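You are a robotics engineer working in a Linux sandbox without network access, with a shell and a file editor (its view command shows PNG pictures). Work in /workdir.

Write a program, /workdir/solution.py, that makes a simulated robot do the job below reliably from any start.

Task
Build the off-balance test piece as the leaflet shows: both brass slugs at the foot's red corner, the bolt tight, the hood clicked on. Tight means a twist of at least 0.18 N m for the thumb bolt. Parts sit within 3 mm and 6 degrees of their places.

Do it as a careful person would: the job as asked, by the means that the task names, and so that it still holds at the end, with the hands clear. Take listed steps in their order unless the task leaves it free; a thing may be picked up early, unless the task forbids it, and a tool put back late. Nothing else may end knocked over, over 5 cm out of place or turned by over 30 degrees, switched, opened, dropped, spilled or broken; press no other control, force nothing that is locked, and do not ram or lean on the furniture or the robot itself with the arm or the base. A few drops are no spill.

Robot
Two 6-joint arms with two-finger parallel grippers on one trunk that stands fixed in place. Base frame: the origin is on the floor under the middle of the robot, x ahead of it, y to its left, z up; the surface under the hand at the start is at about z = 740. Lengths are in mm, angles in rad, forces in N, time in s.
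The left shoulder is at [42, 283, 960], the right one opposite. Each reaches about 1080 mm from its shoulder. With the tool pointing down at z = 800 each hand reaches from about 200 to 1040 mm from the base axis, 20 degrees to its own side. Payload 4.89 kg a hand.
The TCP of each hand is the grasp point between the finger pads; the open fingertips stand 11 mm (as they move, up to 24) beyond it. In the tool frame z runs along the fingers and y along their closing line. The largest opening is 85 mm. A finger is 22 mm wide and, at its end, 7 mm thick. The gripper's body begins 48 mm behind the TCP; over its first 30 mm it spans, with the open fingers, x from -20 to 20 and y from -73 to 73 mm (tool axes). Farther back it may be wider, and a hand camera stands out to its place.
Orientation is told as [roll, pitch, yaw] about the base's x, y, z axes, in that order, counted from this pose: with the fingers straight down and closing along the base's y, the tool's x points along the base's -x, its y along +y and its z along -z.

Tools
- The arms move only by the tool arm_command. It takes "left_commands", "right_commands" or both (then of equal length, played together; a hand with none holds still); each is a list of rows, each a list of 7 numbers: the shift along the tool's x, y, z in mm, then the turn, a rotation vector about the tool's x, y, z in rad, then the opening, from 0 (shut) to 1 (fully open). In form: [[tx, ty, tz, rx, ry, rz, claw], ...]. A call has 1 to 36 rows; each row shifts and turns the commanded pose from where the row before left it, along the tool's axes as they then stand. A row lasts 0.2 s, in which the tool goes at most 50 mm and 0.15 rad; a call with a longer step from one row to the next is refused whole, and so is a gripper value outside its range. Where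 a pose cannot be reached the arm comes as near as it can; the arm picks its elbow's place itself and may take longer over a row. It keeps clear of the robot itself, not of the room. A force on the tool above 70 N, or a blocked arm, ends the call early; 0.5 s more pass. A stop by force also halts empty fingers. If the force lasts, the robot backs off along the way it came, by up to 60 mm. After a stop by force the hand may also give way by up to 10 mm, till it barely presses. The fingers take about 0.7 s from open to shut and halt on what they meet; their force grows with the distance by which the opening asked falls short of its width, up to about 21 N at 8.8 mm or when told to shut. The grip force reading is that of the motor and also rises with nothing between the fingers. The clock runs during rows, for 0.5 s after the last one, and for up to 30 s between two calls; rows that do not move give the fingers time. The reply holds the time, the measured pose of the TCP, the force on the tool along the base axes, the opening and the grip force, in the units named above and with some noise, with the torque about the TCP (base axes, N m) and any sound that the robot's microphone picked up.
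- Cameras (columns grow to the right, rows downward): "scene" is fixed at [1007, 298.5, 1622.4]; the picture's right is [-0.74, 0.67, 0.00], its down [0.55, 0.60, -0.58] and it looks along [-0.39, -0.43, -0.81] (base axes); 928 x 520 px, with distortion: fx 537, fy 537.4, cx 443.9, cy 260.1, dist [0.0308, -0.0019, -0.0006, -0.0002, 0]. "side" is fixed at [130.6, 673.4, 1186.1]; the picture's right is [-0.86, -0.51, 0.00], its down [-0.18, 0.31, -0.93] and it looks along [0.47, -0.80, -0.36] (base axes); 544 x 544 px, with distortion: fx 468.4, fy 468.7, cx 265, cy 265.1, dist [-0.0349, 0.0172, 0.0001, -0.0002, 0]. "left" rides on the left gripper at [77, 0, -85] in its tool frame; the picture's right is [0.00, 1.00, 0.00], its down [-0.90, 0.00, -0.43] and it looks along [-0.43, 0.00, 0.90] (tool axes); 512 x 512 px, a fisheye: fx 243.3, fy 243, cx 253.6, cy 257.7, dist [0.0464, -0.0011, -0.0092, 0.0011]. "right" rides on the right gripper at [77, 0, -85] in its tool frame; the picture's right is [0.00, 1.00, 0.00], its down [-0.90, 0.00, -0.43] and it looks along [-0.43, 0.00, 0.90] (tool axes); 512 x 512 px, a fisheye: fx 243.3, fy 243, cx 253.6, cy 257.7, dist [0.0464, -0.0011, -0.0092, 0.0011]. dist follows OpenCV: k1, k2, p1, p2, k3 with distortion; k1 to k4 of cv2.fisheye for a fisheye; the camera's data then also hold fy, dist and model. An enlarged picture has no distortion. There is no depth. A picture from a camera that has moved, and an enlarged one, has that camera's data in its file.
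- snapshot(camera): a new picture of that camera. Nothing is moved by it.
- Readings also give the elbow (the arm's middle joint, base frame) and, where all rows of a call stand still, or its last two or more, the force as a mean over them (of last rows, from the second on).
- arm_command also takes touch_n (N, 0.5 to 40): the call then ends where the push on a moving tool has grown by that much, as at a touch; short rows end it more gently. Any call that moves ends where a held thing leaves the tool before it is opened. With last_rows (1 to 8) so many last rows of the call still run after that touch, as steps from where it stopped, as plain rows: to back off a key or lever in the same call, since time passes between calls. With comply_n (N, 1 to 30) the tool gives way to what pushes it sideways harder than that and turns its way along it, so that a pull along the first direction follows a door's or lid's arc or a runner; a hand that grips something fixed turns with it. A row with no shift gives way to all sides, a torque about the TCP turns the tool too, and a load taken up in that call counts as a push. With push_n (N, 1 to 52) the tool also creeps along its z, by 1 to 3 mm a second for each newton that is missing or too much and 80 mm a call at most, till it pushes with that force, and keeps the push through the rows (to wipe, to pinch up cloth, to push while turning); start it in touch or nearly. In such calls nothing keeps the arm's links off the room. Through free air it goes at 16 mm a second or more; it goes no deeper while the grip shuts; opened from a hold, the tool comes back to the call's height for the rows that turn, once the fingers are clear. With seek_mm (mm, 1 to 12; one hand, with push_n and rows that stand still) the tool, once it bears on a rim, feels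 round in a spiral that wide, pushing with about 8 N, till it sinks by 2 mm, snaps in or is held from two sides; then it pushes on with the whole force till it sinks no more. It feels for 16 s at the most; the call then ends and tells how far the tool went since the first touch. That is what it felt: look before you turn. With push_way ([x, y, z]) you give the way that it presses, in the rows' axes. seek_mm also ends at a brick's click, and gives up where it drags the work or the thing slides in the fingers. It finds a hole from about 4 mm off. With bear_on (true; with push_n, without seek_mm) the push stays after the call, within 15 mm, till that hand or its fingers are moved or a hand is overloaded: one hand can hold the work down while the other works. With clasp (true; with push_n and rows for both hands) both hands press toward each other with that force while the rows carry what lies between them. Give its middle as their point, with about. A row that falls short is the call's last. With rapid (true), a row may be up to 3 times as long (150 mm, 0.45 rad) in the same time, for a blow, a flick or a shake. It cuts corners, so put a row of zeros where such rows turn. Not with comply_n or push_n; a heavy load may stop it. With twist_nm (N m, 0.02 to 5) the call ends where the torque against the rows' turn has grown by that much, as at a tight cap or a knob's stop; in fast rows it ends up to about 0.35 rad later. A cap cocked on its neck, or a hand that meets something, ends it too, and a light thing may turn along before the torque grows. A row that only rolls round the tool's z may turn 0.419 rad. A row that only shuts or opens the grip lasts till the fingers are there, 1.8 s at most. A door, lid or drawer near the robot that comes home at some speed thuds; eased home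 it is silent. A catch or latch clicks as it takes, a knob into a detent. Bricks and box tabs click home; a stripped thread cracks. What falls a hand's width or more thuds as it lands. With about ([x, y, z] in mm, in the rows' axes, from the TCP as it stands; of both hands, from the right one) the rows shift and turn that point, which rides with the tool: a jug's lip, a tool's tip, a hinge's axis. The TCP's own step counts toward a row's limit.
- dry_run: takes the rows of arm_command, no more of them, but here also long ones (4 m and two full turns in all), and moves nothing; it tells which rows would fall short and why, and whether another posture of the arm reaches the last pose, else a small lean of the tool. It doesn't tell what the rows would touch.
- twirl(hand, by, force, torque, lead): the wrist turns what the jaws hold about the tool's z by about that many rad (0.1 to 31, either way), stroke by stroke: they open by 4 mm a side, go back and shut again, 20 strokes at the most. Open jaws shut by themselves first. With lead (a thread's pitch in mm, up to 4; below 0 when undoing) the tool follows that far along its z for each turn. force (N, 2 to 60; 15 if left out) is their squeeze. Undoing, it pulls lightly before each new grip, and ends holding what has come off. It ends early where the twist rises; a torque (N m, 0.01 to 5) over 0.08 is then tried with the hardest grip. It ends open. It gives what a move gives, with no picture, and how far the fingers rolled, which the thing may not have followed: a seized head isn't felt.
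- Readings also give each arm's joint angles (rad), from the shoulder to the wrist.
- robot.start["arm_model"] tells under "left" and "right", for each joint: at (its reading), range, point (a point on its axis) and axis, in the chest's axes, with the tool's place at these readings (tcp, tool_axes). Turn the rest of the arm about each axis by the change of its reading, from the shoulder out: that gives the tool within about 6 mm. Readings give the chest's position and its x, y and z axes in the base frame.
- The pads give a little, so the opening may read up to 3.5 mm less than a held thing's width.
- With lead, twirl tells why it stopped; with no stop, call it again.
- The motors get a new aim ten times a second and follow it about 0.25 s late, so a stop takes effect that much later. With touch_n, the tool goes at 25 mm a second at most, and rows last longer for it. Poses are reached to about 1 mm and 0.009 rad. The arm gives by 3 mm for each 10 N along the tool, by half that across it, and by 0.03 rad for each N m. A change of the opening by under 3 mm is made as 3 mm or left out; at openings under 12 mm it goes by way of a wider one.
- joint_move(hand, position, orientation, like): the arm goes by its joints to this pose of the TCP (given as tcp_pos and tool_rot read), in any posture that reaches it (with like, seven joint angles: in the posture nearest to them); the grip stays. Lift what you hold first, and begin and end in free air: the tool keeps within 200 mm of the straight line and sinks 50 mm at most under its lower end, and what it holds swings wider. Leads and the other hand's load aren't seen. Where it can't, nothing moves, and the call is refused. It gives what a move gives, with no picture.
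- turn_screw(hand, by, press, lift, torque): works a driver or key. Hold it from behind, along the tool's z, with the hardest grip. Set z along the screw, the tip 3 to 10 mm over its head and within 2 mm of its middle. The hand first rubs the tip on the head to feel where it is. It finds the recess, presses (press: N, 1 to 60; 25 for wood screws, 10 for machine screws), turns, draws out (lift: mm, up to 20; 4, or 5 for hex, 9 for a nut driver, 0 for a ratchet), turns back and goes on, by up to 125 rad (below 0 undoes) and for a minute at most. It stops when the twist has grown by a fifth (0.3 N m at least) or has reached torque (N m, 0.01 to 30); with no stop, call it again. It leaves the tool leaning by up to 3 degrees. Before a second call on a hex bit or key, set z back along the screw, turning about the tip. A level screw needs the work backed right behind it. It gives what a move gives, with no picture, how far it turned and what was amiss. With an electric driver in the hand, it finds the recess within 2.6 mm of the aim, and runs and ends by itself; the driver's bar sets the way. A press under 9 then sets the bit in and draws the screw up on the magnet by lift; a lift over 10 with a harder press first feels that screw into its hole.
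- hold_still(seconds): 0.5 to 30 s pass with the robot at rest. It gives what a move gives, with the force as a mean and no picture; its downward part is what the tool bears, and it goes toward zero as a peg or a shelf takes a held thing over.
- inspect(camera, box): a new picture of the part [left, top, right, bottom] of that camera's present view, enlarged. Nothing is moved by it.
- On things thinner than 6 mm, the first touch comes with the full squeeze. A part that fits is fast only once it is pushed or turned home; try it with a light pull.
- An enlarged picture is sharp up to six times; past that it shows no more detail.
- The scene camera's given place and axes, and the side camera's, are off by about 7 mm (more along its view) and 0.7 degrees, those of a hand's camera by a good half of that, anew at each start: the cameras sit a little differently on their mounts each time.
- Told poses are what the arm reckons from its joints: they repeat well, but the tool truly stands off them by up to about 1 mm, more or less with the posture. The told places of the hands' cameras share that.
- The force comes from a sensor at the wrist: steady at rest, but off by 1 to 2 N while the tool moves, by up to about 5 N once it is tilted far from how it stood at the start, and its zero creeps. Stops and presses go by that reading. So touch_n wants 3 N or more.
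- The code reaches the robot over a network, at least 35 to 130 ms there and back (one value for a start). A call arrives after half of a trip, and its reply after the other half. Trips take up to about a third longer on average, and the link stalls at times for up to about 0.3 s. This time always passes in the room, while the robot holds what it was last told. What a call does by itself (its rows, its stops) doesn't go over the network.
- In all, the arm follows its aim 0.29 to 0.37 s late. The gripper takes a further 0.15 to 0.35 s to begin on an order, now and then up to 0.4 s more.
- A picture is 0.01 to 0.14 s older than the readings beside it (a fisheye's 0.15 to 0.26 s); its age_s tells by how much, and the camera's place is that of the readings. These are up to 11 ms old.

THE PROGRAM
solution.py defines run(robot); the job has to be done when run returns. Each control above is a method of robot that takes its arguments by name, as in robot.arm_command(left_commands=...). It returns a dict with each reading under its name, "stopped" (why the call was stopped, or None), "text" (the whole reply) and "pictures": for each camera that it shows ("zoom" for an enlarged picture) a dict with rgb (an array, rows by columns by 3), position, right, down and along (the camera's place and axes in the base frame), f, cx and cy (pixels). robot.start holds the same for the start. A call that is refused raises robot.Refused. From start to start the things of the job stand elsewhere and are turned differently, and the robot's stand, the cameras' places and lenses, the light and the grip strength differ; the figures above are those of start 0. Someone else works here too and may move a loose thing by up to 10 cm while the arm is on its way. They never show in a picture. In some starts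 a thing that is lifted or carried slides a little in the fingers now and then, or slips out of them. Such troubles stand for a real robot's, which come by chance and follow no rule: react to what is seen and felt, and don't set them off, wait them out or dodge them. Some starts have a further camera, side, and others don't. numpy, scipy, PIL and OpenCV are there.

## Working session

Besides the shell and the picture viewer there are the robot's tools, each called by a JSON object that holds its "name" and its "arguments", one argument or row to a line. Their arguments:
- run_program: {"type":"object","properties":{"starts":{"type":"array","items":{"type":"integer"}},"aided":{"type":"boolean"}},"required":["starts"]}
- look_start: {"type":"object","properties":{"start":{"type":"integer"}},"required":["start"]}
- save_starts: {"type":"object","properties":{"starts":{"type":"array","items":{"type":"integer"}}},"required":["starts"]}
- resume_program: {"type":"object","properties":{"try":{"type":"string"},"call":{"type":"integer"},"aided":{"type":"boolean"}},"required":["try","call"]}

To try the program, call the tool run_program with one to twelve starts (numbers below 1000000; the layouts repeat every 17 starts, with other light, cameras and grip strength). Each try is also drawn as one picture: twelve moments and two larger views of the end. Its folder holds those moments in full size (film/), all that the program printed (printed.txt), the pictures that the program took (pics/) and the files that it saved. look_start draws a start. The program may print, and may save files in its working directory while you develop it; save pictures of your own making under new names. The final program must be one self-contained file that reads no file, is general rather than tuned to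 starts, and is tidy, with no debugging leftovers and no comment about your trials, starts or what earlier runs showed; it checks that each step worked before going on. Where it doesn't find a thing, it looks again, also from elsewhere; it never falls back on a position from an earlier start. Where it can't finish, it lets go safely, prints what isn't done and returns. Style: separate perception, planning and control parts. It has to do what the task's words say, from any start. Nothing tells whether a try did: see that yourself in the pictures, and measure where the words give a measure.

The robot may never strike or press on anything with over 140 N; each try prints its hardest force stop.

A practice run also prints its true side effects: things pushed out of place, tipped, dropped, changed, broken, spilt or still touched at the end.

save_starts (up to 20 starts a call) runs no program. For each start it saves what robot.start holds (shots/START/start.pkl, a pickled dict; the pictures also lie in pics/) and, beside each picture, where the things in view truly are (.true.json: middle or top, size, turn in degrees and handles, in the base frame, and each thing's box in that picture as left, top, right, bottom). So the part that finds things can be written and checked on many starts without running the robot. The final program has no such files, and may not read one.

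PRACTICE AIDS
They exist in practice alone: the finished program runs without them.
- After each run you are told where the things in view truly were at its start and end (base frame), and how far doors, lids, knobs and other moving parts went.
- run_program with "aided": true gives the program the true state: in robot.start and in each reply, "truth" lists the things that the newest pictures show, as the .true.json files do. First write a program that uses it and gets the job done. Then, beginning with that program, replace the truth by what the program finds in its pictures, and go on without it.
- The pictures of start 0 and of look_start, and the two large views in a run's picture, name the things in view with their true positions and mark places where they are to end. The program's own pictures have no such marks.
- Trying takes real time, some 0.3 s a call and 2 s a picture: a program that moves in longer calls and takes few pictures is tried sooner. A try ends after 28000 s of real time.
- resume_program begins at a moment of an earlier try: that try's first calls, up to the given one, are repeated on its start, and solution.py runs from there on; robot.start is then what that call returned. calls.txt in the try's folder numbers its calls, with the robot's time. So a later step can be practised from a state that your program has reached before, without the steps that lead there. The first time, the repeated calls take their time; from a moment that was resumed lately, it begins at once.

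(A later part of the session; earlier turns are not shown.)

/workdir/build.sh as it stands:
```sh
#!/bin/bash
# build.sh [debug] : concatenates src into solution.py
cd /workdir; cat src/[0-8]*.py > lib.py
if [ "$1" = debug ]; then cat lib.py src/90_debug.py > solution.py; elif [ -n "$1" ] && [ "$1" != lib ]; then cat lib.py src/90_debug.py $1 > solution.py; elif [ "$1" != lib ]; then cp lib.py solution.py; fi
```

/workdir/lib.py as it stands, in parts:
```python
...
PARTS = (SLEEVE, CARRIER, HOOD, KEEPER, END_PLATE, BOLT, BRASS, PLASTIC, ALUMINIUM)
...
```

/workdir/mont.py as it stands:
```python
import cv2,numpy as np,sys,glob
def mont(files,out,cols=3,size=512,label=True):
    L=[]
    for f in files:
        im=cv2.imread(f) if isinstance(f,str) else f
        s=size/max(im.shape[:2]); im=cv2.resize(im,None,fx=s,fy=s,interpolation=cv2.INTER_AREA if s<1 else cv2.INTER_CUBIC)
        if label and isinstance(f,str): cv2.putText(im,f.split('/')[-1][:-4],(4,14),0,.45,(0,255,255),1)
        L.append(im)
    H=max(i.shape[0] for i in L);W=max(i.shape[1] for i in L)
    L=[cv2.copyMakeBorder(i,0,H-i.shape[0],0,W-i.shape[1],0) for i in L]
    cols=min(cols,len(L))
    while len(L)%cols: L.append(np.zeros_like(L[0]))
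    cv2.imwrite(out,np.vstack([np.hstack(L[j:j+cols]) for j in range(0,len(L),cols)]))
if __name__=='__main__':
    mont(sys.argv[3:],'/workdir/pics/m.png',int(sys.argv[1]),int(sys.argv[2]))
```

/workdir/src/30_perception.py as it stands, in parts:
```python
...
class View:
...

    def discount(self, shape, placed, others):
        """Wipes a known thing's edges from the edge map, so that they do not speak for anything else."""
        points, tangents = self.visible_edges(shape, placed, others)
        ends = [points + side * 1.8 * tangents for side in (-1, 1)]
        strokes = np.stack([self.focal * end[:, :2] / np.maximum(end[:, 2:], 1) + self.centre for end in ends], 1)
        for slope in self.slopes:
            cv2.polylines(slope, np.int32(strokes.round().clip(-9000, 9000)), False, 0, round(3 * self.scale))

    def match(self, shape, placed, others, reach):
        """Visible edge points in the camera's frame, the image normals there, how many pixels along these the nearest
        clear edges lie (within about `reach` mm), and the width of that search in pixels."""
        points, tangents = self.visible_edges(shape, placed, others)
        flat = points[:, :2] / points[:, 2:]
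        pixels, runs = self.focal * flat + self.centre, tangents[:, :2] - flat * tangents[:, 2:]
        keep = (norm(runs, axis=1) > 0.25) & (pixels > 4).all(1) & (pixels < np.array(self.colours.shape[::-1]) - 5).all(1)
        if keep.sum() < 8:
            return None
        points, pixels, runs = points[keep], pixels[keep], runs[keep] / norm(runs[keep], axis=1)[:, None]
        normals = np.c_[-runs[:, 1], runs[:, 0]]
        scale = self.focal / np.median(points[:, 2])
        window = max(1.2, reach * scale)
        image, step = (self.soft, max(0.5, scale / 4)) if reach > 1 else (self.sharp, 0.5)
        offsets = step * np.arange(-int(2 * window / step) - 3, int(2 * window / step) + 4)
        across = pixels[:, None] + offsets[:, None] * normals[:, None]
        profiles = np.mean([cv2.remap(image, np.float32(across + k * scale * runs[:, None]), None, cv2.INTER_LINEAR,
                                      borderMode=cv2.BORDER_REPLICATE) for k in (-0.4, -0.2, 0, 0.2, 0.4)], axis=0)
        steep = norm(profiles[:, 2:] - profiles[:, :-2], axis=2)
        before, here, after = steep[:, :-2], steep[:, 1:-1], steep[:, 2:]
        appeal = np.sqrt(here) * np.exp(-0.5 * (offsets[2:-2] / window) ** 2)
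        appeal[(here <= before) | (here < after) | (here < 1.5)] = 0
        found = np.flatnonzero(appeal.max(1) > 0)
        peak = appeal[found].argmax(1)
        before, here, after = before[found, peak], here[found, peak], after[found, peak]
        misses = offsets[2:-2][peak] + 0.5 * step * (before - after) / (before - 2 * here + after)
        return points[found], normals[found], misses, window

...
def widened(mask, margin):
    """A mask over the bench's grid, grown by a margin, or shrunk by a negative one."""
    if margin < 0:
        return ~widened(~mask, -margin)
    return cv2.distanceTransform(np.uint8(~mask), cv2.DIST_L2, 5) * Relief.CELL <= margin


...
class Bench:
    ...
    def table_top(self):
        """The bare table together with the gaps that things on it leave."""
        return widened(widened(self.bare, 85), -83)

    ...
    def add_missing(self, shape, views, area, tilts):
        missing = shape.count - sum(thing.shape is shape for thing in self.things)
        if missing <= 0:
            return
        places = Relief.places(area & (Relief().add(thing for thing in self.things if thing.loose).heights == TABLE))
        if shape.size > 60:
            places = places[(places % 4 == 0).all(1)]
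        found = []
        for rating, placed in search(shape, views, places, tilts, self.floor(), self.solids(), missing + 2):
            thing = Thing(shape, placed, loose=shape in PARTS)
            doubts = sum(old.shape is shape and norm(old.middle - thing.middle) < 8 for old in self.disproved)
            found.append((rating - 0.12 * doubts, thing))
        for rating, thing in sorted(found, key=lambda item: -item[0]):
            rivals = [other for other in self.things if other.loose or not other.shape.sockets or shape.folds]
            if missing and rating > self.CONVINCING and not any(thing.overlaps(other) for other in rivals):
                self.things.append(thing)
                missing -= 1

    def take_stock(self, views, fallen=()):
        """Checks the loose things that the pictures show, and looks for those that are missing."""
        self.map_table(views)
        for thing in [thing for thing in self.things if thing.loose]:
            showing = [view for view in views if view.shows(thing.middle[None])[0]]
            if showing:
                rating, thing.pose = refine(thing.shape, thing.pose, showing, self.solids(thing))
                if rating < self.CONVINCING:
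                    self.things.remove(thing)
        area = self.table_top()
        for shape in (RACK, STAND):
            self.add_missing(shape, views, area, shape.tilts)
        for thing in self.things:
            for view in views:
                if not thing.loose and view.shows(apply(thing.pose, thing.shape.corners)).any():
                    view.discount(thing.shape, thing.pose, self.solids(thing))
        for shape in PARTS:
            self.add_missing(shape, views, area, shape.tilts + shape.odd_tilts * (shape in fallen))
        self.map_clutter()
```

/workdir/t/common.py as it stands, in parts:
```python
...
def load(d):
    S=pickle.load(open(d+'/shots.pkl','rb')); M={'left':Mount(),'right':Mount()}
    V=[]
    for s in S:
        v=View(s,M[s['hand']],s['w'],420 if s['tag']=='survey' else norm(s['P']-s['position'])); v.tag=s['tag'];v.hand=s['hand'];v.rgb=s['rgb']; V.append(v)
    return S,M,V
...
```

```bash
cd /workdir; cat t/common.py t/a2.py t/a3.py; cat t/o1.txt t/o2.txt; cat exp/base.py
```

```text
import sys,pickle,glob,time; sys.path[:0]=['/workdir','/workdir/t']
from lib import *
import lib
from mont import mont
np.set_printoptions(precision=2,suppress=True,linewidth=170)
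KIND={'brass slug':BRASS,'aluminium slug':ALUMINIUM,'green plastic slug':PLASTIC,'slug carrier':CARRIER,'slug keeper':KEEPER,'six-sided sleeve':SLEEVE,'end plate':END_PLATE,'thumb bolt':BOLT,'marker hood':HOOD,'test piece foot':FOOT}
def tpose(t):
    sh=KIND[t['name']]
    R=spin(t['yaw']*DEG)@lean(t['tilt']*DEG)
    if sh is BOLT: R=spin((t['yaw']+180)*DEG)@lean((83.5 if t['tilt']==83 else t['tilt'])*DEG)
    T=shift(*t['centre'])@R@shift(z=-sh.height/2)
    if t['tilt']==0 and abs(T[2,3]-740)<1.1: T[2,3]=740
    return sh,T
def truths(S):
    T={}
    for s in [S[0].get('start',{})]+S:
        for t in s.get('truth') or []:
            if t['name'] in KIND: T[(t['name'],tuple(t['centre']))]=tpose(t)
    return list(T.values())
def load(d):
    S=pickle.load(open(d+'/shots.pkl','rb')); M={'left':Mount(),'right':Mount()}
    V=[]
    for s in S:
        v=View(s,M[s['hand']],s['w'],420 if s['tag']=='survey' else norm(s['P']-s['position'])); v.tag=s['tag'];v.hand=s['hand'];v.rgb=s['rgb']; V.append(v)
    return S,M,V
def draw(view,items,k=2,crop=None):
    im=cv2.resize(np.uint8(view.sharp if not hasattr(view,'rgb') else view.rgb)[...,::-1],None,fx=k,fy=k,interpolation=cv2.INTER_CUBIC)
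    for sh,T in items:
        (l,),(eye,)=view.in_camera(sh,T[None]); e=sh.edges; s=eye-e[:,:3]
        e=e[(np.maximum((e[:,6:9]*s).sum(1),(e[:,9:]*s).sum(1))>0)&view.unhidden(sh,l,e[:,:3],())]
        P=apply(l,e[:,:3]); U=view.focal*P[:,:2]/P[:,2:]+view.centre
        for u in U[(abs(U)<2000).all(1)]: cv2.circle(im,tuple(int(round(v)) for v in (u+.5)*k-.5),1 if k>1 and view.focal>600 else 0,(255,0,255),-1)
    if crop is not None:
        u=view.project(crop[0][None])[:,0]*k; im=cv2.getRectSubPix(im,(crop[1]*k,)*2,tuple(map(float,u)))
    return im
RUNS=sorted(glob.glob('/workdir/runs/00[89]_start*'))
def loadcal(d):
    S,M,V=load(d); c,f=pickle.load(open('/workdir/t/cal.pkl','rb'))[d]
    for k in M: M[k].seat,M[k].offset=c[k]
    for v in V: v.mask_fingers()
    return S,M,V,f
from common import *
out={}
for d in RUNS:
    S,M,V=load(d); T=truths(S); ft=[t for s,t in T if s is FOOT][0]; t0=time.time()
    floor=Relief(746)
    places=grid(np.arange(300,1000,3.),np.arange(-600,600,3.))
    c=[]
    for v in V:
        if v.tag=='survey': c+=search(FOOT,[v],places[v.shows(np.c_[places,778+0*places[:,0]])],(0,),floor,(),2)
    c.sort(key=lambda x:-x[0]); t1=time.time()
    wrong=max([s for s,p in c if norm(p[:3,3]-ft[:3,3])>25]+[0]); g=c[0][1]
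    si=[];sc=[]
    for v in V:
        if v.shows(apply(g,FOOT.corners)).all():
            r=search(FOOT,[v],patch(g[:3,3],26,1.5),(0,),floor,(),1)
            if r:
                p=max((r[0][1]@spin(k*60*DEG) for k in range(6)),key=lambda p:p[:3,0]@g[:3,0]); sc.append(r[0][0]); si.append((v,p))
    f=calibrate(g,si); t2=time.time()
    print(d[-7:],'best %.2f wrong %.2f'%(c[0][0],wrong),'minsc %.2f n %d'%(min(sc),len(sc)),'err',f[:2,3]-ft[:2,3],'yaw %.1f'%(turn_of(f)[2]/DEG),*[np.r_[m.seat[:3,3],turn_of(m.seat)/DEG,m.offset].round(1) for m in M.values()],'t %.1f %.1f'%(t1-t0,t2-t1))
    out[d]=({k:(m.seat,m.offset) for k,m in M.items()},f)
pickle.dump(out,open('t/cal.pkl','wb'))
from common import *
import lib
rows={}; orig=lib.search; last={}
def spy(shape,*a,**k):
    t=time.time(); r=orig(shape,*a,**k); last[shape]=(r,time.time()-t); return r
lib.search=spy
ims=[]; maps=[]
for d in RUNS[int(sys.argv[1]):int(sys.argv[2])]:
    S,M,V,f=loadcal(d); T=truths(S); V=[v for v in V if v.tag=='survey']; t0=time.time()
    b=Bench(); b.things=[Thing(NEST,search(NEST,V,patch(f[:3,3],1),(0,),Relief())[0][1],False),Thing(FOOT,f,False)]
    b.take_stock(V); dt=time.time()-t0
    for sh,t in T:
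        if sh is not FOOT and not any(x.shape is sh and norm(x.middle-apply(t,sh.middle))<6 for x in b.things): print('MISSED',d[-2:],sh.name,t[:3,3])
    for sh in PARTS:
        for s,p in last[sh][0]:
            m=apply(p,sh.middle); e=min(norm(apply(t,sh.middle)-m) for k,t in T if k is sh)
            ok=not any(Thing(sh,p).overlaps(x) for x in b.things if x.shape is not sh and (x.loose or not x.shape.sockets or sh.folds))
            if e>14 and ok:
                rows.setdefault(sh.name+' false',[]).append((s,0))
                if s>.29 and len(ims)<24:
                    print('  false',d[-2:],sh.name,'%.2f'%s,m,'tilt %.0f'%(tilt_of(p)/DEG)); vs=([v for v in V if v.shows(m[None])[0]]*2)[:2]; ims+=[draw(v,[(sh,p)],3,(m,70)) for v in vs]
        for x in b.things:
            if x.shape is sh:
                tt=min((t for k,t in T if k is sh),key=lambda t:norm(apply(t,sh.middle)-x.middle))
                if sh.folds and not sh.reversible and (tilt_of(x.pose)>.1 or abs(wrap(sh.folds*turn_of(inv(tt)@x.pose)[2]))/sh.folds>.1): print('  TURNED',d[-2:],sh.name)
                rows.setdefault(sh.name,[]).append((max(s for s,p in last[sh][0] if p is x.pose),norm(apply(tt,sh.middle)-x.middle)))
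    h=b.skyline().heights; im=cv2.applyColorMap(np.uint8(((h-740)*2+(h>740)*40).clip(0,255)),cv2.COLORMAP_JET); im[(h<=740)&b.bare]=128; maps.append(im[::-1,::-1].copy())
    pickle.dump((b.bare,[(t.shape.name,t.pose,t.loose) for t in b.things]),open('t/bench%s.pkl'%d[-2:],'wb'))
print('time %.1f'%dt,{k.name[:6]:round(v[1],1) for k,v in last.items()})
for k,v in rows.items():
    v=np.array(v); print('%-22s n %3d score min %.2f med %.2f max %.2f  err med %.2f max %.2f'%(k,len(v),v[:,0].min(),np.median(v[:,0]),v[:,0].max(),np.median(v[:,1]),v[:,1].max()))
mont(maps,'pics/map%s.png'%sys.argv[1],3,600)
if ims: mont(ims,'pics/false%s.png'%sys.argv[1],8,210)
MISSED 18 aluminium slug [630. 100. 745.]
  false 19 aluminium slug 0.30 [1055.75 -423.89  747.25] tilt 90
MISSED 20 aluminium slug [530. 200. 745.]
MISSED 23 aluminium slug [730. 200. 745.]
  false 23 aluminium slug 0.35 [1070.26 -232.77  756.  ] tilt 0
  false 23 aluminium slug 0.34 [1070.8  -232.84  756.  ] tilt 0
  false 23 aluminium slug 0.32 [1082.11 -235.37  747.25] tilt 90
MISSED 29 aluminium slug [503. 207. 740.]
  false 29 aluminium slug 0.34 [682.67 654.43 747.25] tilt 90
  false 29 aluminium slug 0.34 [682.72 633.02 747.25] tilt 90
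  false 29 aluminium slug 0.33 [682.72 643.73 747.25] tilt 90
MISSED 31 aluminium slug [730.  50. 745.]
MISSED 31 green slug [730.   0. 745.]
  false 31 aluminium slug 0.34 [983.86 -30.89 747.25] tilt 90
  false 31 aluminium slug 0.29 [983.93 -36.54 747.25] tilt 90
MISSED 21 aluminium slug [730. 250. 745.]
  false 21 aluminium slug 0.29 [320.68 143.97 747.25] tilt 90
MISSED 22 aluminium slug [730. 200. 745.]
  false 22 aluminium slug 0.30 [1032.01 -296.27  747.25] tilt 90
  false 24 aluminium slug 0.38 [ 270.33 -338.25  747.25] tilt 90
time 23.1 {'rack': 1.4, 'bolt s': 1.2, 'sleeve': 1.1, 'carrie': 1.9, 'hood': 2.4, 'keeper': 2.3, 'end pl': 2.4, 'bolt': 1.6, 'brass ': 1.5, 'green ': 1.9, 'alumin': 4.6}
sleeve                 n   9 score min 0.47 med 0.60 max 0.66  err med 0.94 max 1.79
carrier                n   9 score min 0.45 med 0.54 max 0.62  err med 0.91 max 2.10
hood                   n   9 score min 0.50 med 0.63 max 0.72  err med 0.67 max 1.10
keeper false           n  15 score min 0.04 med 0.08 max 0.12  err med 0.00 max 0.00
keeper                 n   9 score min 0.46 med 0.55 max 0.58  err med 1.42 max 2.63
end plate              n   9 score min 0.45 med 0.55 max 0.58  err med 0.93 max 1.45
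bolt                   n   9 score min 0.34 med 0.44 max 0.51  err med 1.95 max 3.77
brass slug             n  18 score min 0.27 med 0.49 max 0.71  err med 1.03 max 1.99
green slug             n  17 score min 0.27 med 0.61 max 0.70  err med 0.94 max 2.27
aluminium slug false   n  57 score min 0.07 med 0.26 max 0.38  err med 0.00 max 0.00
aluminium slug         n  18 score min 0.26 med 0.43 max 0.55  err med 2.38 max 581.11
brass slug false       n  10 score min 0.02 med 0.05 max 0.08  err med 0.00 max 0.00
carrier false          n   2 score min 0.04 med 0.07 max 0.09  err med 0.00 max 0.00
green slug false       n   6 score min 0.01 med 0.02 max 0.04  err med 0.00 max 0.00
sleeve false           n   2 score min 0.17 med 0.20 max 0.22  err med 0.00 max 0.00
end plate false        n   1 score min 0.10 med 0.10 max 0.10  err med 0.00 max 0.00
MISSED 25 aluminium slug [630. 200. 745.]
  false 25 aluminium slug 0.31 [517.53 653.41 747.25] tilt 90
  false 25 aluminium slug 0.30 [626.87 653.21 747.25] tilt 90
  false 25 aluminium slug 0.30 [550.41 653.27 747.25] tilt 90
MISSED 26 aluminium slug [680. 100. 745.]
  false 26 aluminium slug 0.31 [ 271.16 -336.31  747.25] tilt 90
MISSED 27 brass slug [754. 127. 740.]
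MISSED 30 aluminium slug [630. 150. 745.]
  false 30 aluminium slug 0.30 [319.62 604.66 747.25] tilt 90
MISSED 32 aluminium slug [630. 200. 745.]
time 21.5 {'rack': 1.5, 'bolt s': 1.3, 'sleeve': 1.4, 'carrie': 1.9, 'hood': 2.0, 'keeper': 2.0, 'end pl': 2.3, 'bolt': 1.7, 'brass ': 1.7, 'green ': 1.6, 'alumin': 3.5}
sleeve                 n   9 score min 0.57 med 0.64 max 0.70  err med 0.74 max 1.46
carrier                n   9 score min 0.45 med 0.56 max 0.66  err med 0.71 max 0.96
hood                   n   9 score min 0.57 med 0.66 max 0.72  err med 0.41 max 1.33
keeper false           n  16 score min 0.05 med 0.06 max 0.11  err med 0.00 max 0.00
keeper                 n   9 score min 0.52 med 0.57 max 0.61  err med 1.05 max 1.65
end plate              n   9 score min 0.52 med 0.59 max 0.62  err med 0.59 max 1.31
bolt                   n   9 score min 0.40 med 0.45 max 0.55  err med 1.07 max 2.18
brass slug false       n  15 score min 0.00 med 0.04 max 0.13  err med 0.00 max 0.00
brass slug             n  17 score min 0.28 med 0.51 max 0.63  err med 0.75 max 1.91
green slug             n  18 score min 0.24 med 0.63 max 0.68  err med 0.74 max 1.31
aluminium slug false   n  55 score min 0.11 med 0.23 max 0.31  err med 0.00 max 0.00
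aluminium slug         n  18 score min 0.26 med 0.45 max 0.53  err med 1.15 max 522.49
carrier false          n   6 score min 0.09 med 0.10 max 0.11  err med 0.00 max 0.00
green slug false       n   4 score min 0.04 med 0.06 max 0.11  err med 0.00 max 0.00
import numpy as np, time, pickle
from scipy.spatial.transform import Rotation as Rot
R0=np.diag([-1.,1,-1])
def tool(yaw=0,pitch=0,roll=0):
    return Rot.from_euler('z',yaw,degrees=True).as_matrix()@Rot.from_euler('y',pitch,degrees=True).as_matrix()@Rot.from_euler('x',roll,degrees=True).as_matrix()@R0
class Arm:
    def __init__(s,robot,h):
        s.r=robot;s.h=h;s.claw=1.0;s.upd(robot.start); s.cp,s.cR=s.p.copy(),s.R.copy()
    def upd(s,rep):
        s.rep=rep
        s.p=np.array(rep[s.h+'_tcp_pos']);s.R=Rot.from_euler('xyz',rep[s.h+'_tool_rot']).as_matrix()@R0
    def rows(s,p,R,step=45,turn=.14,claw=None):
        if claw is not None: s.claw=claw
        d=np.asarray(p,float)-s.p; w=Rot.from_matrix(s.R.T@R).as_rotvec()
        n=max(1,int(np.ceil(max(np.linalg.norm(d)/step,np.linalg.norm(w)/turn))))
        out=[]
        for i in range(n):
            Ri=s.R@Rot.from_rotvec(w*i/n).as_matrix()
            out.append([*map(float,Ri.T@d/n),*map(float,w/n),s.claw])
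        return out
    def cmd(s,rows,**k):
        t=time.time()
        rep=s.r.arm_command(**{s.h+'_commands':rows},**k);s.upd(rep);s.dt=time.time()-t
        return rep
    def go(s,p,R=None,step=45,claw=None,still=1,turn=.14,say=True,**k):
        R=s.R if R is None else R
        rows=s.rows(p,R,step,turn,claw)+[[0,0,0,0,0,0,s.claw]]*still
        while rows:
            rep=s.cmd(rows[:36],**k); rows=rows[36:]
            if rep['stopped']: break
        if say: print(s.h,'go',np.round(p,1),'err',np.round(s.p-p,1),np.round(Rot.from_matrix(s.R@R.T).as_rotvec(),3),'F',rep[s.h+'_ft_force'],'w',rep[s.h+'_grip_width'],'t',rep['t'],'real %.1f'%s.dt,rep['stopped'] or '')
        return rep
    def grip(s,w):
        s.claw=float(w/85.)
        return s.cmd([[0,0,0,0,0,0,s.claw]])
CAMP=np.array([77.,0,-85]); 
def fish(cam,P):
    X=(np.atleast_2d(P)-cam['position'])@np.array([cam['right'],cam['down'],cam['along']]).T
    r=np.hypot(X[:,0],X[:,1])+1e-9; th=np.arctan2(r,X[:,2]); k=cam['dist']
    td=th*(1+k[0]*th**2+k[1]*th**4+k[2]*th**6+k[3]*th**8)
    return np.c_[cam['f']*td*X[:,0]/r+cam['cx'],cam['fy']*td*X[:,1]/r+cam['cy']]
SHOTS=[]
def camnow(a):
    c=dict(a.r.start['pictures'][a.h]) if a.h in a.r.start['pictures'] else dict(f=243.3,fy=243.,cx=256,cy=256,dist=[0.0464,0,-0.009,0.001])
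    c['position']=a.p+a.R@CAMP; c['right']=a.R@[0,1,0]; c['down']=a.R@[-.9016,0,-.4325]; c['along']=a.R@[-.4325,0,.9016]
    return c
def zoom(a,P,rad,tag):
    c=camnow(a); P=np.array(P,float); uv=fish(c,P)[0]; h=max(42,245*np.arcsin(min(.9,rad/np.linalg.norm(P-c['position']))))
    box=[int(np.clip(v,0,512)) for v in (uv[0]-h,uv[1]-h,uv[0]+h,uv[1]+h)]
    r=a.r.inspect(camera=a.h,box=box); p=dict(r['pictures']['zoom'])
    p.update(tag=tag,hand=a.h,tcp=a.p.copy(),R=a.R.copy(),truth=r.get('truth'),w=a.rep[a.h+'_grip_width'],P=P); SHOTS.append(p)
    return p
def dump(): pickle.dump(SHOTS,open('shots.pkl','wb'))
def find(rep,name): return [t for t in rep['truth'] if t['name']==name]
def lookat(a,P,yaw,pitch=0,d=150,down=0):
    R=tool(yaw,pitch); ray=R@Rot.from_euler('y',-down,degrees=True).apply([-.4325,0,.9016])
    a.go(np.array(P)-ray*d-R@CAMP,R,still=2,say=False)
def fly(a,p,yaw,pitch=0,claw=None,still=2,say=False,step=45):
    y0,p0=getattr(a,'yp',(0,0)); p=np.array(p,float)
    if claw is not None: a.claw=claw/85
    n=int(np.ceil(max(1,np.linalg.norm(p-a.p)/step,np.hypot(yaw-y0,pitch-p0)/7.5)))
    rows=[];cp,cR=a.p,a.R
    for i in range(1,n+1):
        t=i/n;q=a.p+(p-a.p)*t;R=tool(y0+(yaw-y0)*t,p0+(pitch-p0)*t)
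        rows.append([*map(float,cR.T@(q-cp)),*map(float,Rot.from_matrix(cR.T@R).as_rotvec()),a.claw]);cp,cR=q,R
    rows+=[[0,0,0,0,0,0,a.claw]]*still
    while rows:
        rep=a.cmd(rows[:36]);rows=rows[36:]
        if rep['stopped']: print('STOP',rep['stopped']);break
    a.yp=(yaw,pitch)
    if say or np.linalg.norm(a.p-p)>2: print(' fly',p,'err',(a.p-p).round(1))
def st(a,tag):
    r=a.rep;print(tag,a.p,'F',r[a.h+'_ft_force'],'T',r[a.h+'_ft_torque'],'w',r[a.h+'_grip_width'],r[a.h+'_gripper_force'],'t',r['t'],(r['stopped'] or '')[:70],[(k,v) for k,v in r.items() if 'sound' in k or 'hear' in k])
def down(a,d,step=2,**k):
    n=int(np.ceil(d/step)); v=a.R.T@[0,0,-d/n]
    return a.cmd([[*map(float,v),0,0,0,a.claw]]*n,**k)
def tr(a,name):
    r=a.r.snapshot(camera=a.h); print('   truth',[(t['centre'],t['yaw'],t['tilt']) for t in r['truth'] if t['name'].endswith(name)])
```

View /workdir/start0/pics/000_scene.png

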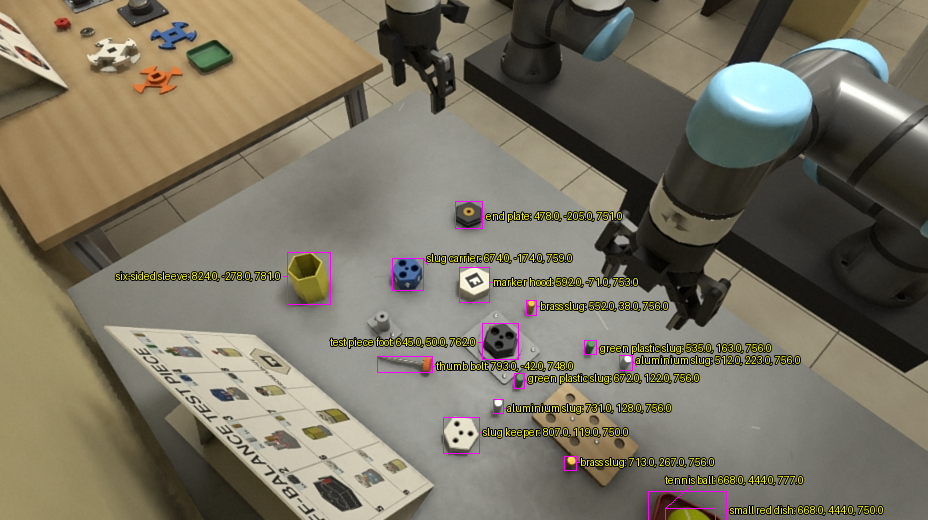

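```bash
cd /workdir; python - <<'E'
import re
p='src/30_perception.py'; s=open(p).read()
a=s.index("    def discount(self"); b=s.index("    def match(self")
s=s[:a]+s[b:]
a=s.index("        for thing in self.things:\n            for view in views:\n                if not thing.loose and view.shows"); b=s.index("        for shape in PARTS:\n            self.add_missing")
s=s[:a]+s[b:]
s=s.replace("missing + 2)","missing + 4)")
s=s.replace("return widened(widened(self.bare, 85), -83)","return widened(widened(self.bare, 85), -97)")
open(p,'w').write(s)
E
./build.sh lib; export OMP_NUM_THREADS=1; (python t/a3.py 0 9 > t/o1.txt &  python t/a3.py 9 18 > t/o2.txt; wait); cat t/o1.txt t/o2.txt
```

```text
  false 19 end plate 0.31 [ 537.89 -149.3   788.4 ] tilt 180
  false 19 aluminium slug 0.33 [ 525.37 -150.93  785.25] tilt 90
  false 19 aluminium slug 0.32 [ 502.7  -110.39  753.25] tilt 90
  false 19 aluminium slug 0.30 [ 546.56 -135.82  785.25] tilt 90
  false 19 aluminium slug 0.29 [ 532.54 -162.47  781.62] tilt 90
  false 20 aluminium slug 0.30 [501.82 -14.87 757.62] tilt 90
  false 29 aluminium slug 0.34 [682.73 629.56 747.25] tilt 90
  false 29 aluminium slug 0.30 [503.99 -14.75 753.25] tilt 90
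  false 29 aluminium slug 0.30 [527.28 -24.25 778.  ] tilt 90
  false 31 aluminium slug 0.34 [983.63 -32.22 747.25] tilt 90
  false 31 aluminium slug 0.29 [983.84 -38.93 747.25] tilt 90
  false 22 aluminium slug 0.30 [ 822.7  -193.37  751.25] tilt 90
time 31.9 {'rack': 2.0, 'bolt s': 1.2, 'sleeve': 1.8, 'carrie': 3.4, 'hood': 2.9, 'keeper': 4.3, 'end pl': 3.7, 'bolt': 1.7, 'brass ': 2.1, 'green ': 3.0, 'alumin': 5.2}
sleeve                 n   9 score min 0.51 med 0.60 max 0.66  err med 0.94 max 1.79
carrier                n   9 score min 0.45 med 0.54 max 0.62  err med 0.91 max 2.10
hood                   n   9 score min 0.50 med 0.63 max 0.72  err med 0.67 max 1.10
keeper false           n  20 score min 0.02 med 0.08 max 0.12  err med 0.00 max 0.00
keeper                 n   9 score min 0.46 med 0.55 max 0.58  err med 1.42 max 2.63
end plate false        n  13 score min 0.07 med 0.13 max 0.31  err med 0.00 max 0.00
end plate              n   9 score min 0.45 med 0.55 max 0.58  err med 0.93 max 1.45
bolt false             n  12 score min 0.07 med 0.12 max 0.18  err med 0.00 max 0.00
bolt                   n   9 score min 0.41 med 0.44 max 0.52  err med 1.95 max 3.77
brass slug false       n  21 score min -0.00 med 0.04 max 0.08  err med 0.00 max 0.00
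brass slug             n  18 score min 0.39 med 0.52 max 0.71  err med 1.03 max 1.99
green slug             n  18 score min 0.36 med 0.60 max 0.70  err med 1.00 max 2.27
aluminium slug false   n  84 score min 0.13 med 0.23 max 0.34  err med 0.00 max 0.00
aluminium slug         n  18 score min 0.33 med 0.47 max 0.55  err med 1.00 max 2.95
green slug false       n  14 score min 0.01 med 0.02 max 0.04  err med 0.00 max 0.00
sleeve false           n   5 score min 0.08 med 0.16 max 0.22  err med 0.00 max 0.00
carrier false          n   2 score min 0.04 med 0.07 max 0.09  err med 0.00 max 0.00
  false 25 aluminium slug 0.31 [517.52 653.39 747.25] tilt 90
  false 26 aluminium slug 0.31 [ 271.19 -336.31  747.25] tilt 90
  false 30 aluminium slug 0.30 [319.62 604.66 747.25] tilt 90
time 29.6 {'rack': 1.9, 'bolt s': 1.7, 'sleeve': 2.1, 'carrie': 3.3, 'hood': 2.3, 'keeper': 3.5, 'end pl': 2.6, 'bolt': 2.2, 'brass ': 2.4, 'green ': 2.4, 'alumin': 4.7}
sleeve false           n   2 score min 0.17 med 0.17 max 0.18  err med 0.00 max 0.00
sleeve                 n   9 score min 0.57 med 0.64 max 0.71  err med 0.74 max 1.46
carrier                n   9 score min 0.45 med 0.56 max 0.66  err med 0.71 max 0.96
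hood                   n   9 score min 0.57 med 0.66 max 0.72  err med 0.41 max 1.33
keeper false           n  18 score min 0.03 med 0.09 max 0.12  err med 0.00 max 0.00
keeper                 n   9 score min 0.52 med 0.57 max 0.61  err med 1.05 max 1.65
end plate false        n  11 score min 0.08 med 0.18 max 0.23  err med 0.00 max 0.00
end plate              n   9 score min 0.52 med 0.59 max 0.62  err med 0.59 max 1.31
bolt false             n   7 score min 0.10 med 0.15 max 0.18  err med 0.00 max 0.00
bolt                   n   9 score min 0.40 med 0.47 max 0.55  err med 1.17 max 2.18
brass slug false       n  24 score min 0.00 med 0.04 max 0.13  err med 0.00 max 0.00
brass slug             n  18 score min 0.29 med 0.53 max 0.63  err med 0.78 max 1.91
green slug             n  18 score min 0.41 med 0.63 max 0.68  err med 0.74 max 1.38
aluminium slug false   n  86 score min 0.10 med 0.21 max 0.31  err med 0.00 max 0.00
aluminium slug         n  18 score min 0.41 med 0.48 max 0.53  err med 0.85 max 1.89
carrier false          n  11 score min 0.04 med 0.10 max 0.11  err med 0.00 max 0.00
green slug false       n   9 score min 0.01 med 0.03 max 0.13  err med 0.00 max 0.00
```

```bash
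cd /workdir; ls shots; python - <<'E'
import pickle,glob,pprint
s=pickle.load(open(sorted(glob.glob('shots/*/start.pkl'))[1],'rb'))
print([k for k in s])
pprint.pprint(s['arm_model'],width=170,compact=True)
for f in sorted(glob.glob('shots/*/start.pkl')):
    s=pickle.load(open(f,'rb')); print(f[6:-10],s['chest position'],s['chest axes'][0],s['left_tcp_pos'],s['right_tcp_pos'],s['left_tool_rot'],s['left_joint angles'])
E
cat exp/e5.py exp/e6.py exp/e7.py
```

```text
0
1
10
11
12
13
14
15
16
2
3
4
5
6
7
8
9
['stopped', 'text', 't', 'left_tcp_pos', 'left_tool_rot', 'left_ft_force', 'left_ft_torque', 'left_grip_width', 'left_gripper_force', 'left_joint angles', 'left_elbow', 'right_tcp_pos', 'right_tool_rot', 'right_ft_force', 'right_ft_torque', 'right_grip_width', 'right_gripper_force', 'right_joint angles', 'right_elbow', 'chest position', 'chest axes', 'pictures', 'arm_model']
{'left': {'at': [-0.13893, 0.06318, 0.0, 1.7394, 1.80397, 1.57097, -0.13875],
          'axis': [[0.0, 0.0, -1.0], [-0.1385, 0.9904, 0.0], [0.0, 0.0, 0.0], [-0.1385, 0.9904, 0.0], [0.1385, -0.9904, 0.0], [0.9904, 0.1385, 0.0013],
                   [-0.0012, -0.0004, 1.0]],
          'point': [[60.0, 420.0, 0.0], [79.1, 283.3, 0.0], [79.1, 283.3, 0.0], [87.6, 416.8, 424.2], [465.4, 469.6, 334.1], [483.0, 343.8, 334.1],
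                    [582.1, 357.7, 234.2]],
          'range': [[-2.96706, 2.96706], [-1.65806, 1.95477], [0.0, 0.0], [0.03491, 2.86234], [-1.15192, 4.76475], [-2.96706, 2.96706], [-3.05433, 3.05433]],
          'slides': [False, False, False, False, False, False, False],
          'tcp': [582.3, 357.8, 92.2],
          'tool_axes': [[-1.0, -0.0002, -0.0012], [-0.0002, 1.0, 0.0004], [0.0012, 0.0004, -1.0]]},
 'right': {'at': [0.07994, 0.08133, 0.0, 1.64811, 1.72892, 1.57027, 0.07889],
           'axis': [[0.0, 0.0, 1.0], [-0.0799, 0.9968, 0.0], [0.0, 0.0, 0.0], [-0.0799, 0.9968, 0.0], [0.0799, -0.9968, 0.0], [-0.9968, -0.0799, 0.0005],
                    [-0.0005, 0.0005, -1.0]],
           'point': [[60.0, -420.0, 0.0], [49.0, -282.4, 0.0], [49.0, -282.4, 0.0], [93.8, -410.3, 423.6], [479.7, -379.3, 361.7], [469.5, -252.7, 361.7],
                     [569.1, -244.7, 261.6]],
           'range': [[-2.96706, 2.96706], [-1.65806, 1.95477], [0.0, 0.0], [0.03491, 2.86234], [-1.15192, 4.76475], [-2.96706, 2.96706], [-3.05433, 3.05433]],
           'slides': [False, False, False, False, False, False, False],
           'tcp': [569.1, -244.6, 119.6],
           'tool_axes': [[-1.0, -0.0011, 0.0005], [-0.0011, 1.0, 0.0005], [-0.0005, 0.0005, -1.0]]}}
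0 [0.0, 0.1, 959.9] [1.0, 0.0, 0.0] [602.2, 212.0, 1069.4] [562.4, -247.7, 1083.2] [0.0, 0.0, 0.0] [0.133, 0.187, 0.0, 1.553, 1.74, 1.571, 0.134]
1 [0.1, -0.1, 960.0] [1.0, 0.0, 0.0] [582.4, 358.0, 1052.3] [569.1, -244.6, 1079.6] [0.0, -0.002, 0.0] [-0.14, 0.063, 0.0, 1.74, 1.805, 1.571, -0.138]
10 [0.1, 0.2, 960.0] [1.0, 0.0, 0.0] [645.4, 118.5, 1001.5] [615.0, -499.9, 1083.3] [0.0, 0.0, 0.0] [0.271, 0.405, 0.0, 1.443, 1.848, 1.571, 0.271]
11 [-0.1, -0.1, 960.0] [1.0, 0.0, 0.0] [670.9, 365.8, 1072.7] [531.9, -177.8, 1085.2] [0.0, 0.0, 0.0] [-0.133, 0.264, 0.0, 1.45, 1.714, 1.571, -0.133]
12 [-0.0, -0.0, 960.2] [1.0, 0.0, 0.0] [553.5, 87.5, 1009.0] [637.4, -432.7, 1030.8] [0.0, 0.0, 0.0] [0.365, 0.253, 0.0, 1.63, 1.883, 1.571, 0.365]
13 [0.2, -0.1, 959.9] [1.0, 0.0, 0.0] [584.2, 179.0, 1010.1] [580.8, -283.1, 1085.4] [0.0, 0.0, 0.0] [0.197, 0.211, 0.0, 1.679, 1.89, 1.571, 0.197]
14 [-0.2, 0.2, 959.9] [1.0, 0.0, 0.0] [649.7, 241.4, 1041.2] [514.8, -221.3, 1073.1] [0.0, 0.0, 0.0] [0.075, 0.283, 0.0, 1.506, 1.789, 1.571, 0.075]
15 [0.0, -0.0, 960.1] [1.0, 0.0, 0.0] [624.5, 339.7, 1048.6] [537.9, -159.2, 996.8] [0.0, 0.0, 0.0] [-0.096, 0.171, 0.0, 1.627, 1.798, 1.571, -0.096]
16 [0.0, 0.1, 960.2] [1.0, 0.0, 0.0] [624.1, 189.4, 1098.3] [611.6, -300.3, 1031.6] [0.0, 0.0, 0.0] [0.166, 0.246, 0.0, 1.405, 1.653, 1.571, 0.166]
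2 [0.0, -0.2, 960.1] [1.0, 0.0004, 0.0] [644.6, 50.7, 1004.0] [534.0, -462.3, 1063.0] [0.0, 0.0, 0.0] [0.368, 0.483, 0.0, 1.321, 1.803, 1.571, 0.368]
3 [-0.1, -0.0, 960.1] [1.0, 0.0, 0.0] [672.1, 410.1, 1013.7] [542.2, -142.0, 1084.0] [0.0, 0.0, 0.0] [-0.204, 0.29, 0.0, 1.569, 1.859, 1.571, -0.204]
4 [-0.0, 0.1, 960.1] [1.0, 0.0, 0.0] [665.4, 312.1, 1091.1] [649.9, -221.3, 1042.9] [0.0, 0.0, 0.0] [-0.044, 0.262, 0.0, 1.405, 1.667, 1.571, -0.042]
5 [-0.1, 0.0, 960.0] [1.0, 0.0, 0.0] [507.5, 237.9, 1076.9] [516.4, -217.9, 1056.6] [-0.002, 0.002, -0.002] [0.105, -0.052, 0.0, 1.791, 1.737, 1.569, 0.103]
6 [0.0, -0.2, 960.0] [1.0, 0.0, 0.0] [593.3, 303.3, 999.2] [607.5, -174.2, 1088.2] [-0.002, 0.0, -0.002] [-0.033, 0.148, 0.0, 1.785, 1.934, 1.569, -0.035]
7 [0.1, -0.2, 960.0] [1.0, 0.0004, 0.0] [607.4, 233.2, 1021.6] [616.7, -321.9, 1029.6] [0.0, 0.0, 0.0] [0.096, 0.206, 0.0, 1.655, 1.862, 1.571, 0.094]
8 [-0.0, 0.0, 960.0] [1.0, 0.0, 0.0] [621.3, 312.0, 997.4] [534.4, -169.0, 1005.8] [0.002, -0.002, 0.0] [-0.045, 0.208, 0.0, 1.719, 1.929, 1.573, -0.045]
9 [-0.2, -0.0, 959.9] [1.0, 0.0, 0.0] [650.0, 305.6, 1068.8] [522.3, -202.9, 1033.0] [0.0, 0.0, 0.0] [-0.033, 0.236, 0.0, 1.496, 1.73, 1.571, -0.033]
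F=np.array([645.,50.])
def run(robot):
    a=Arm(robot,'right'); a.yp=(0,0); a.claw=40/85
    try:
        fly(a,[*F,862+23.8],0,claw=38)
        for k in range(4):
            r=robot.twirl(hand='right',by=31,force=15,torque=0.25,lead=1.0); a.upd(r); print([l for l in r['text'].split('\n') if not l.startswith(('left','chest','right_j','right_e'))], r['stopped']); tr(a,'bolt')
            if r['stopped']: break
        a.claw=38/85; a.grip(0); st(a,'grip'); r=robot.hold_still(seconds=.6); a.upd(r); st(a,'still')
        for k in range(6):
            a.cmd([[0,0,0,0,0,.01,0]]+[[0,0,0,0,0,0,0]]*2); st(a,'turn'); print(a.rep['right_tool_rot'])
            if abs(a.rep['right_ft_torque'][2])>.25: break
        a.grip(40); st(a,'open'); a.go([*F,950],tool(0)); zoom(a,[*F,865],45,'bolt_tight'); tr(a,'bolt')
        xy=(592.2,-71.2); y=165.8-120; z=748+19.6
        fly(a,[*xy,930],y,claw=76); fly(a,[*xy,z+45],y); zoom(a,[*xy,755],50,'hood_pre'); fly(a,[*xy,z],y); a.grip(0); st(a,'hood')
        fly(a,[*xy,930],y); y=-210+0; y=150
        fly(a,[*F,930],y); fly(a,[*F,z-740+872],y); zoom(a,a.p+[0,0,-12],50,'hood_hand')
        down(a,26,2,touch_n=5); st(a,'down'); print('bottom',a.p[2]-z+740)
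        for k in range(8):
            down(a,1,1); st(a,'push'); print('bottom',a.p[2]-z+740,[l for l in a.rep['text'].split('\n') if not l.startswith(('left','chest','right_'))])
            if a.rep['right_ft_force'][2]>28: break
        tr(a,'hood'); zoom(a,a.p+[0,0,-12],50,'hood_hand')
        a.grip(72); fly(a,[*F,950],y); zoom(a,[*F,865],45,'hood_on');tr(a,'hood')
    finally: dump()
def shot(a,box,tag):
    r=a.r.inspect(camera=a.h,box=box); p=dict(r['pictures']['zoom'])
    p.update(tag=tag,hand=a.h,tcp=a.p.copy(),R=a.R.copy(),truth=r.get('truth'),w=a.rep[a.h+'_grip_width']); SHOTS.append(p)
def run(robot):
    L=Arm(robot,'left');Rr=Arm(robot,'right')
    F=np.array(find(robot.start,'test piece foot')[0]['centre'])+[3,-2,8]
    try:
        fly(Rr,[450,-550,1050],0,still=0)
        for a,ys in ((L,(380,120)),(Rr,(-400,-140))):
            for x,y in ((520,ys[0]),(760,ys[0]),(760,ys[1]),(520,ys[1])):
                fly(a,[x,y,1050],0,still=1); shot(a,[128,80,384,336],'survey')
            for yaw,pitch,d in ((0,25,250),(70,0,210),(0,-22,240),(-70,0,210)):
                R=tool(yaw,pitch); fly(a,F-R@[-.4325,0,.9016]*d-R@CAMP,yaw,pitch); zoom(a,F,52,'calib')
            if a is L: fly(L,[450,550,1050],0,still=0)
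    finally:
        SHOTS[0]['start']={k:v for k,v in robot.start.items()}; dump()
def shot(a,box,tag):
    r=a.r.inspect(camera=a.h,box=box); p=dict(r['pictures']['zoom'])
    p.update(tag=tag,hand=a.h,tcp=a.p.copy(),R=a.R.copy(),truth=r.get('truth'),w=a.rep[a.h+'_grip_width']); SHOTS.append(p)
def run(robot):
    L=Arm(robot,'left');Rr=Arm(robot,'right')
    F=np.array(find(robot.start,'test piece foot')[0]['centre'])+[3,-2,8]
    try:
        fly(Rr,[450,-550,1050],0,still=0)
        for a,s in ((L,1),(Rr,-1)):
            for x,y in ((470,390),(630,520),(790,390),(630,260),(790,130),(630,0),(470,130)):
                fly(a,[x,s*y,1050],0,still=1); shot(a,[128,80,384,336],'survey')
            for yaw,pitch,d in ((0,12,300),(75,0,205),(0,-22,240),(-75,0,205)):
                R=tool(yaw,pitch); fly(a,F-R@[-.4325,0,.9016]*d-R@CAMP,yaw,pitch); zoom(a,F,52,'calib')
            if a is L: fly(L,[450,550,1050],0,still=0)
    finally:
        SHOTS[0]['start']={k:v for k,v in robot.start.items()}; dump()
```

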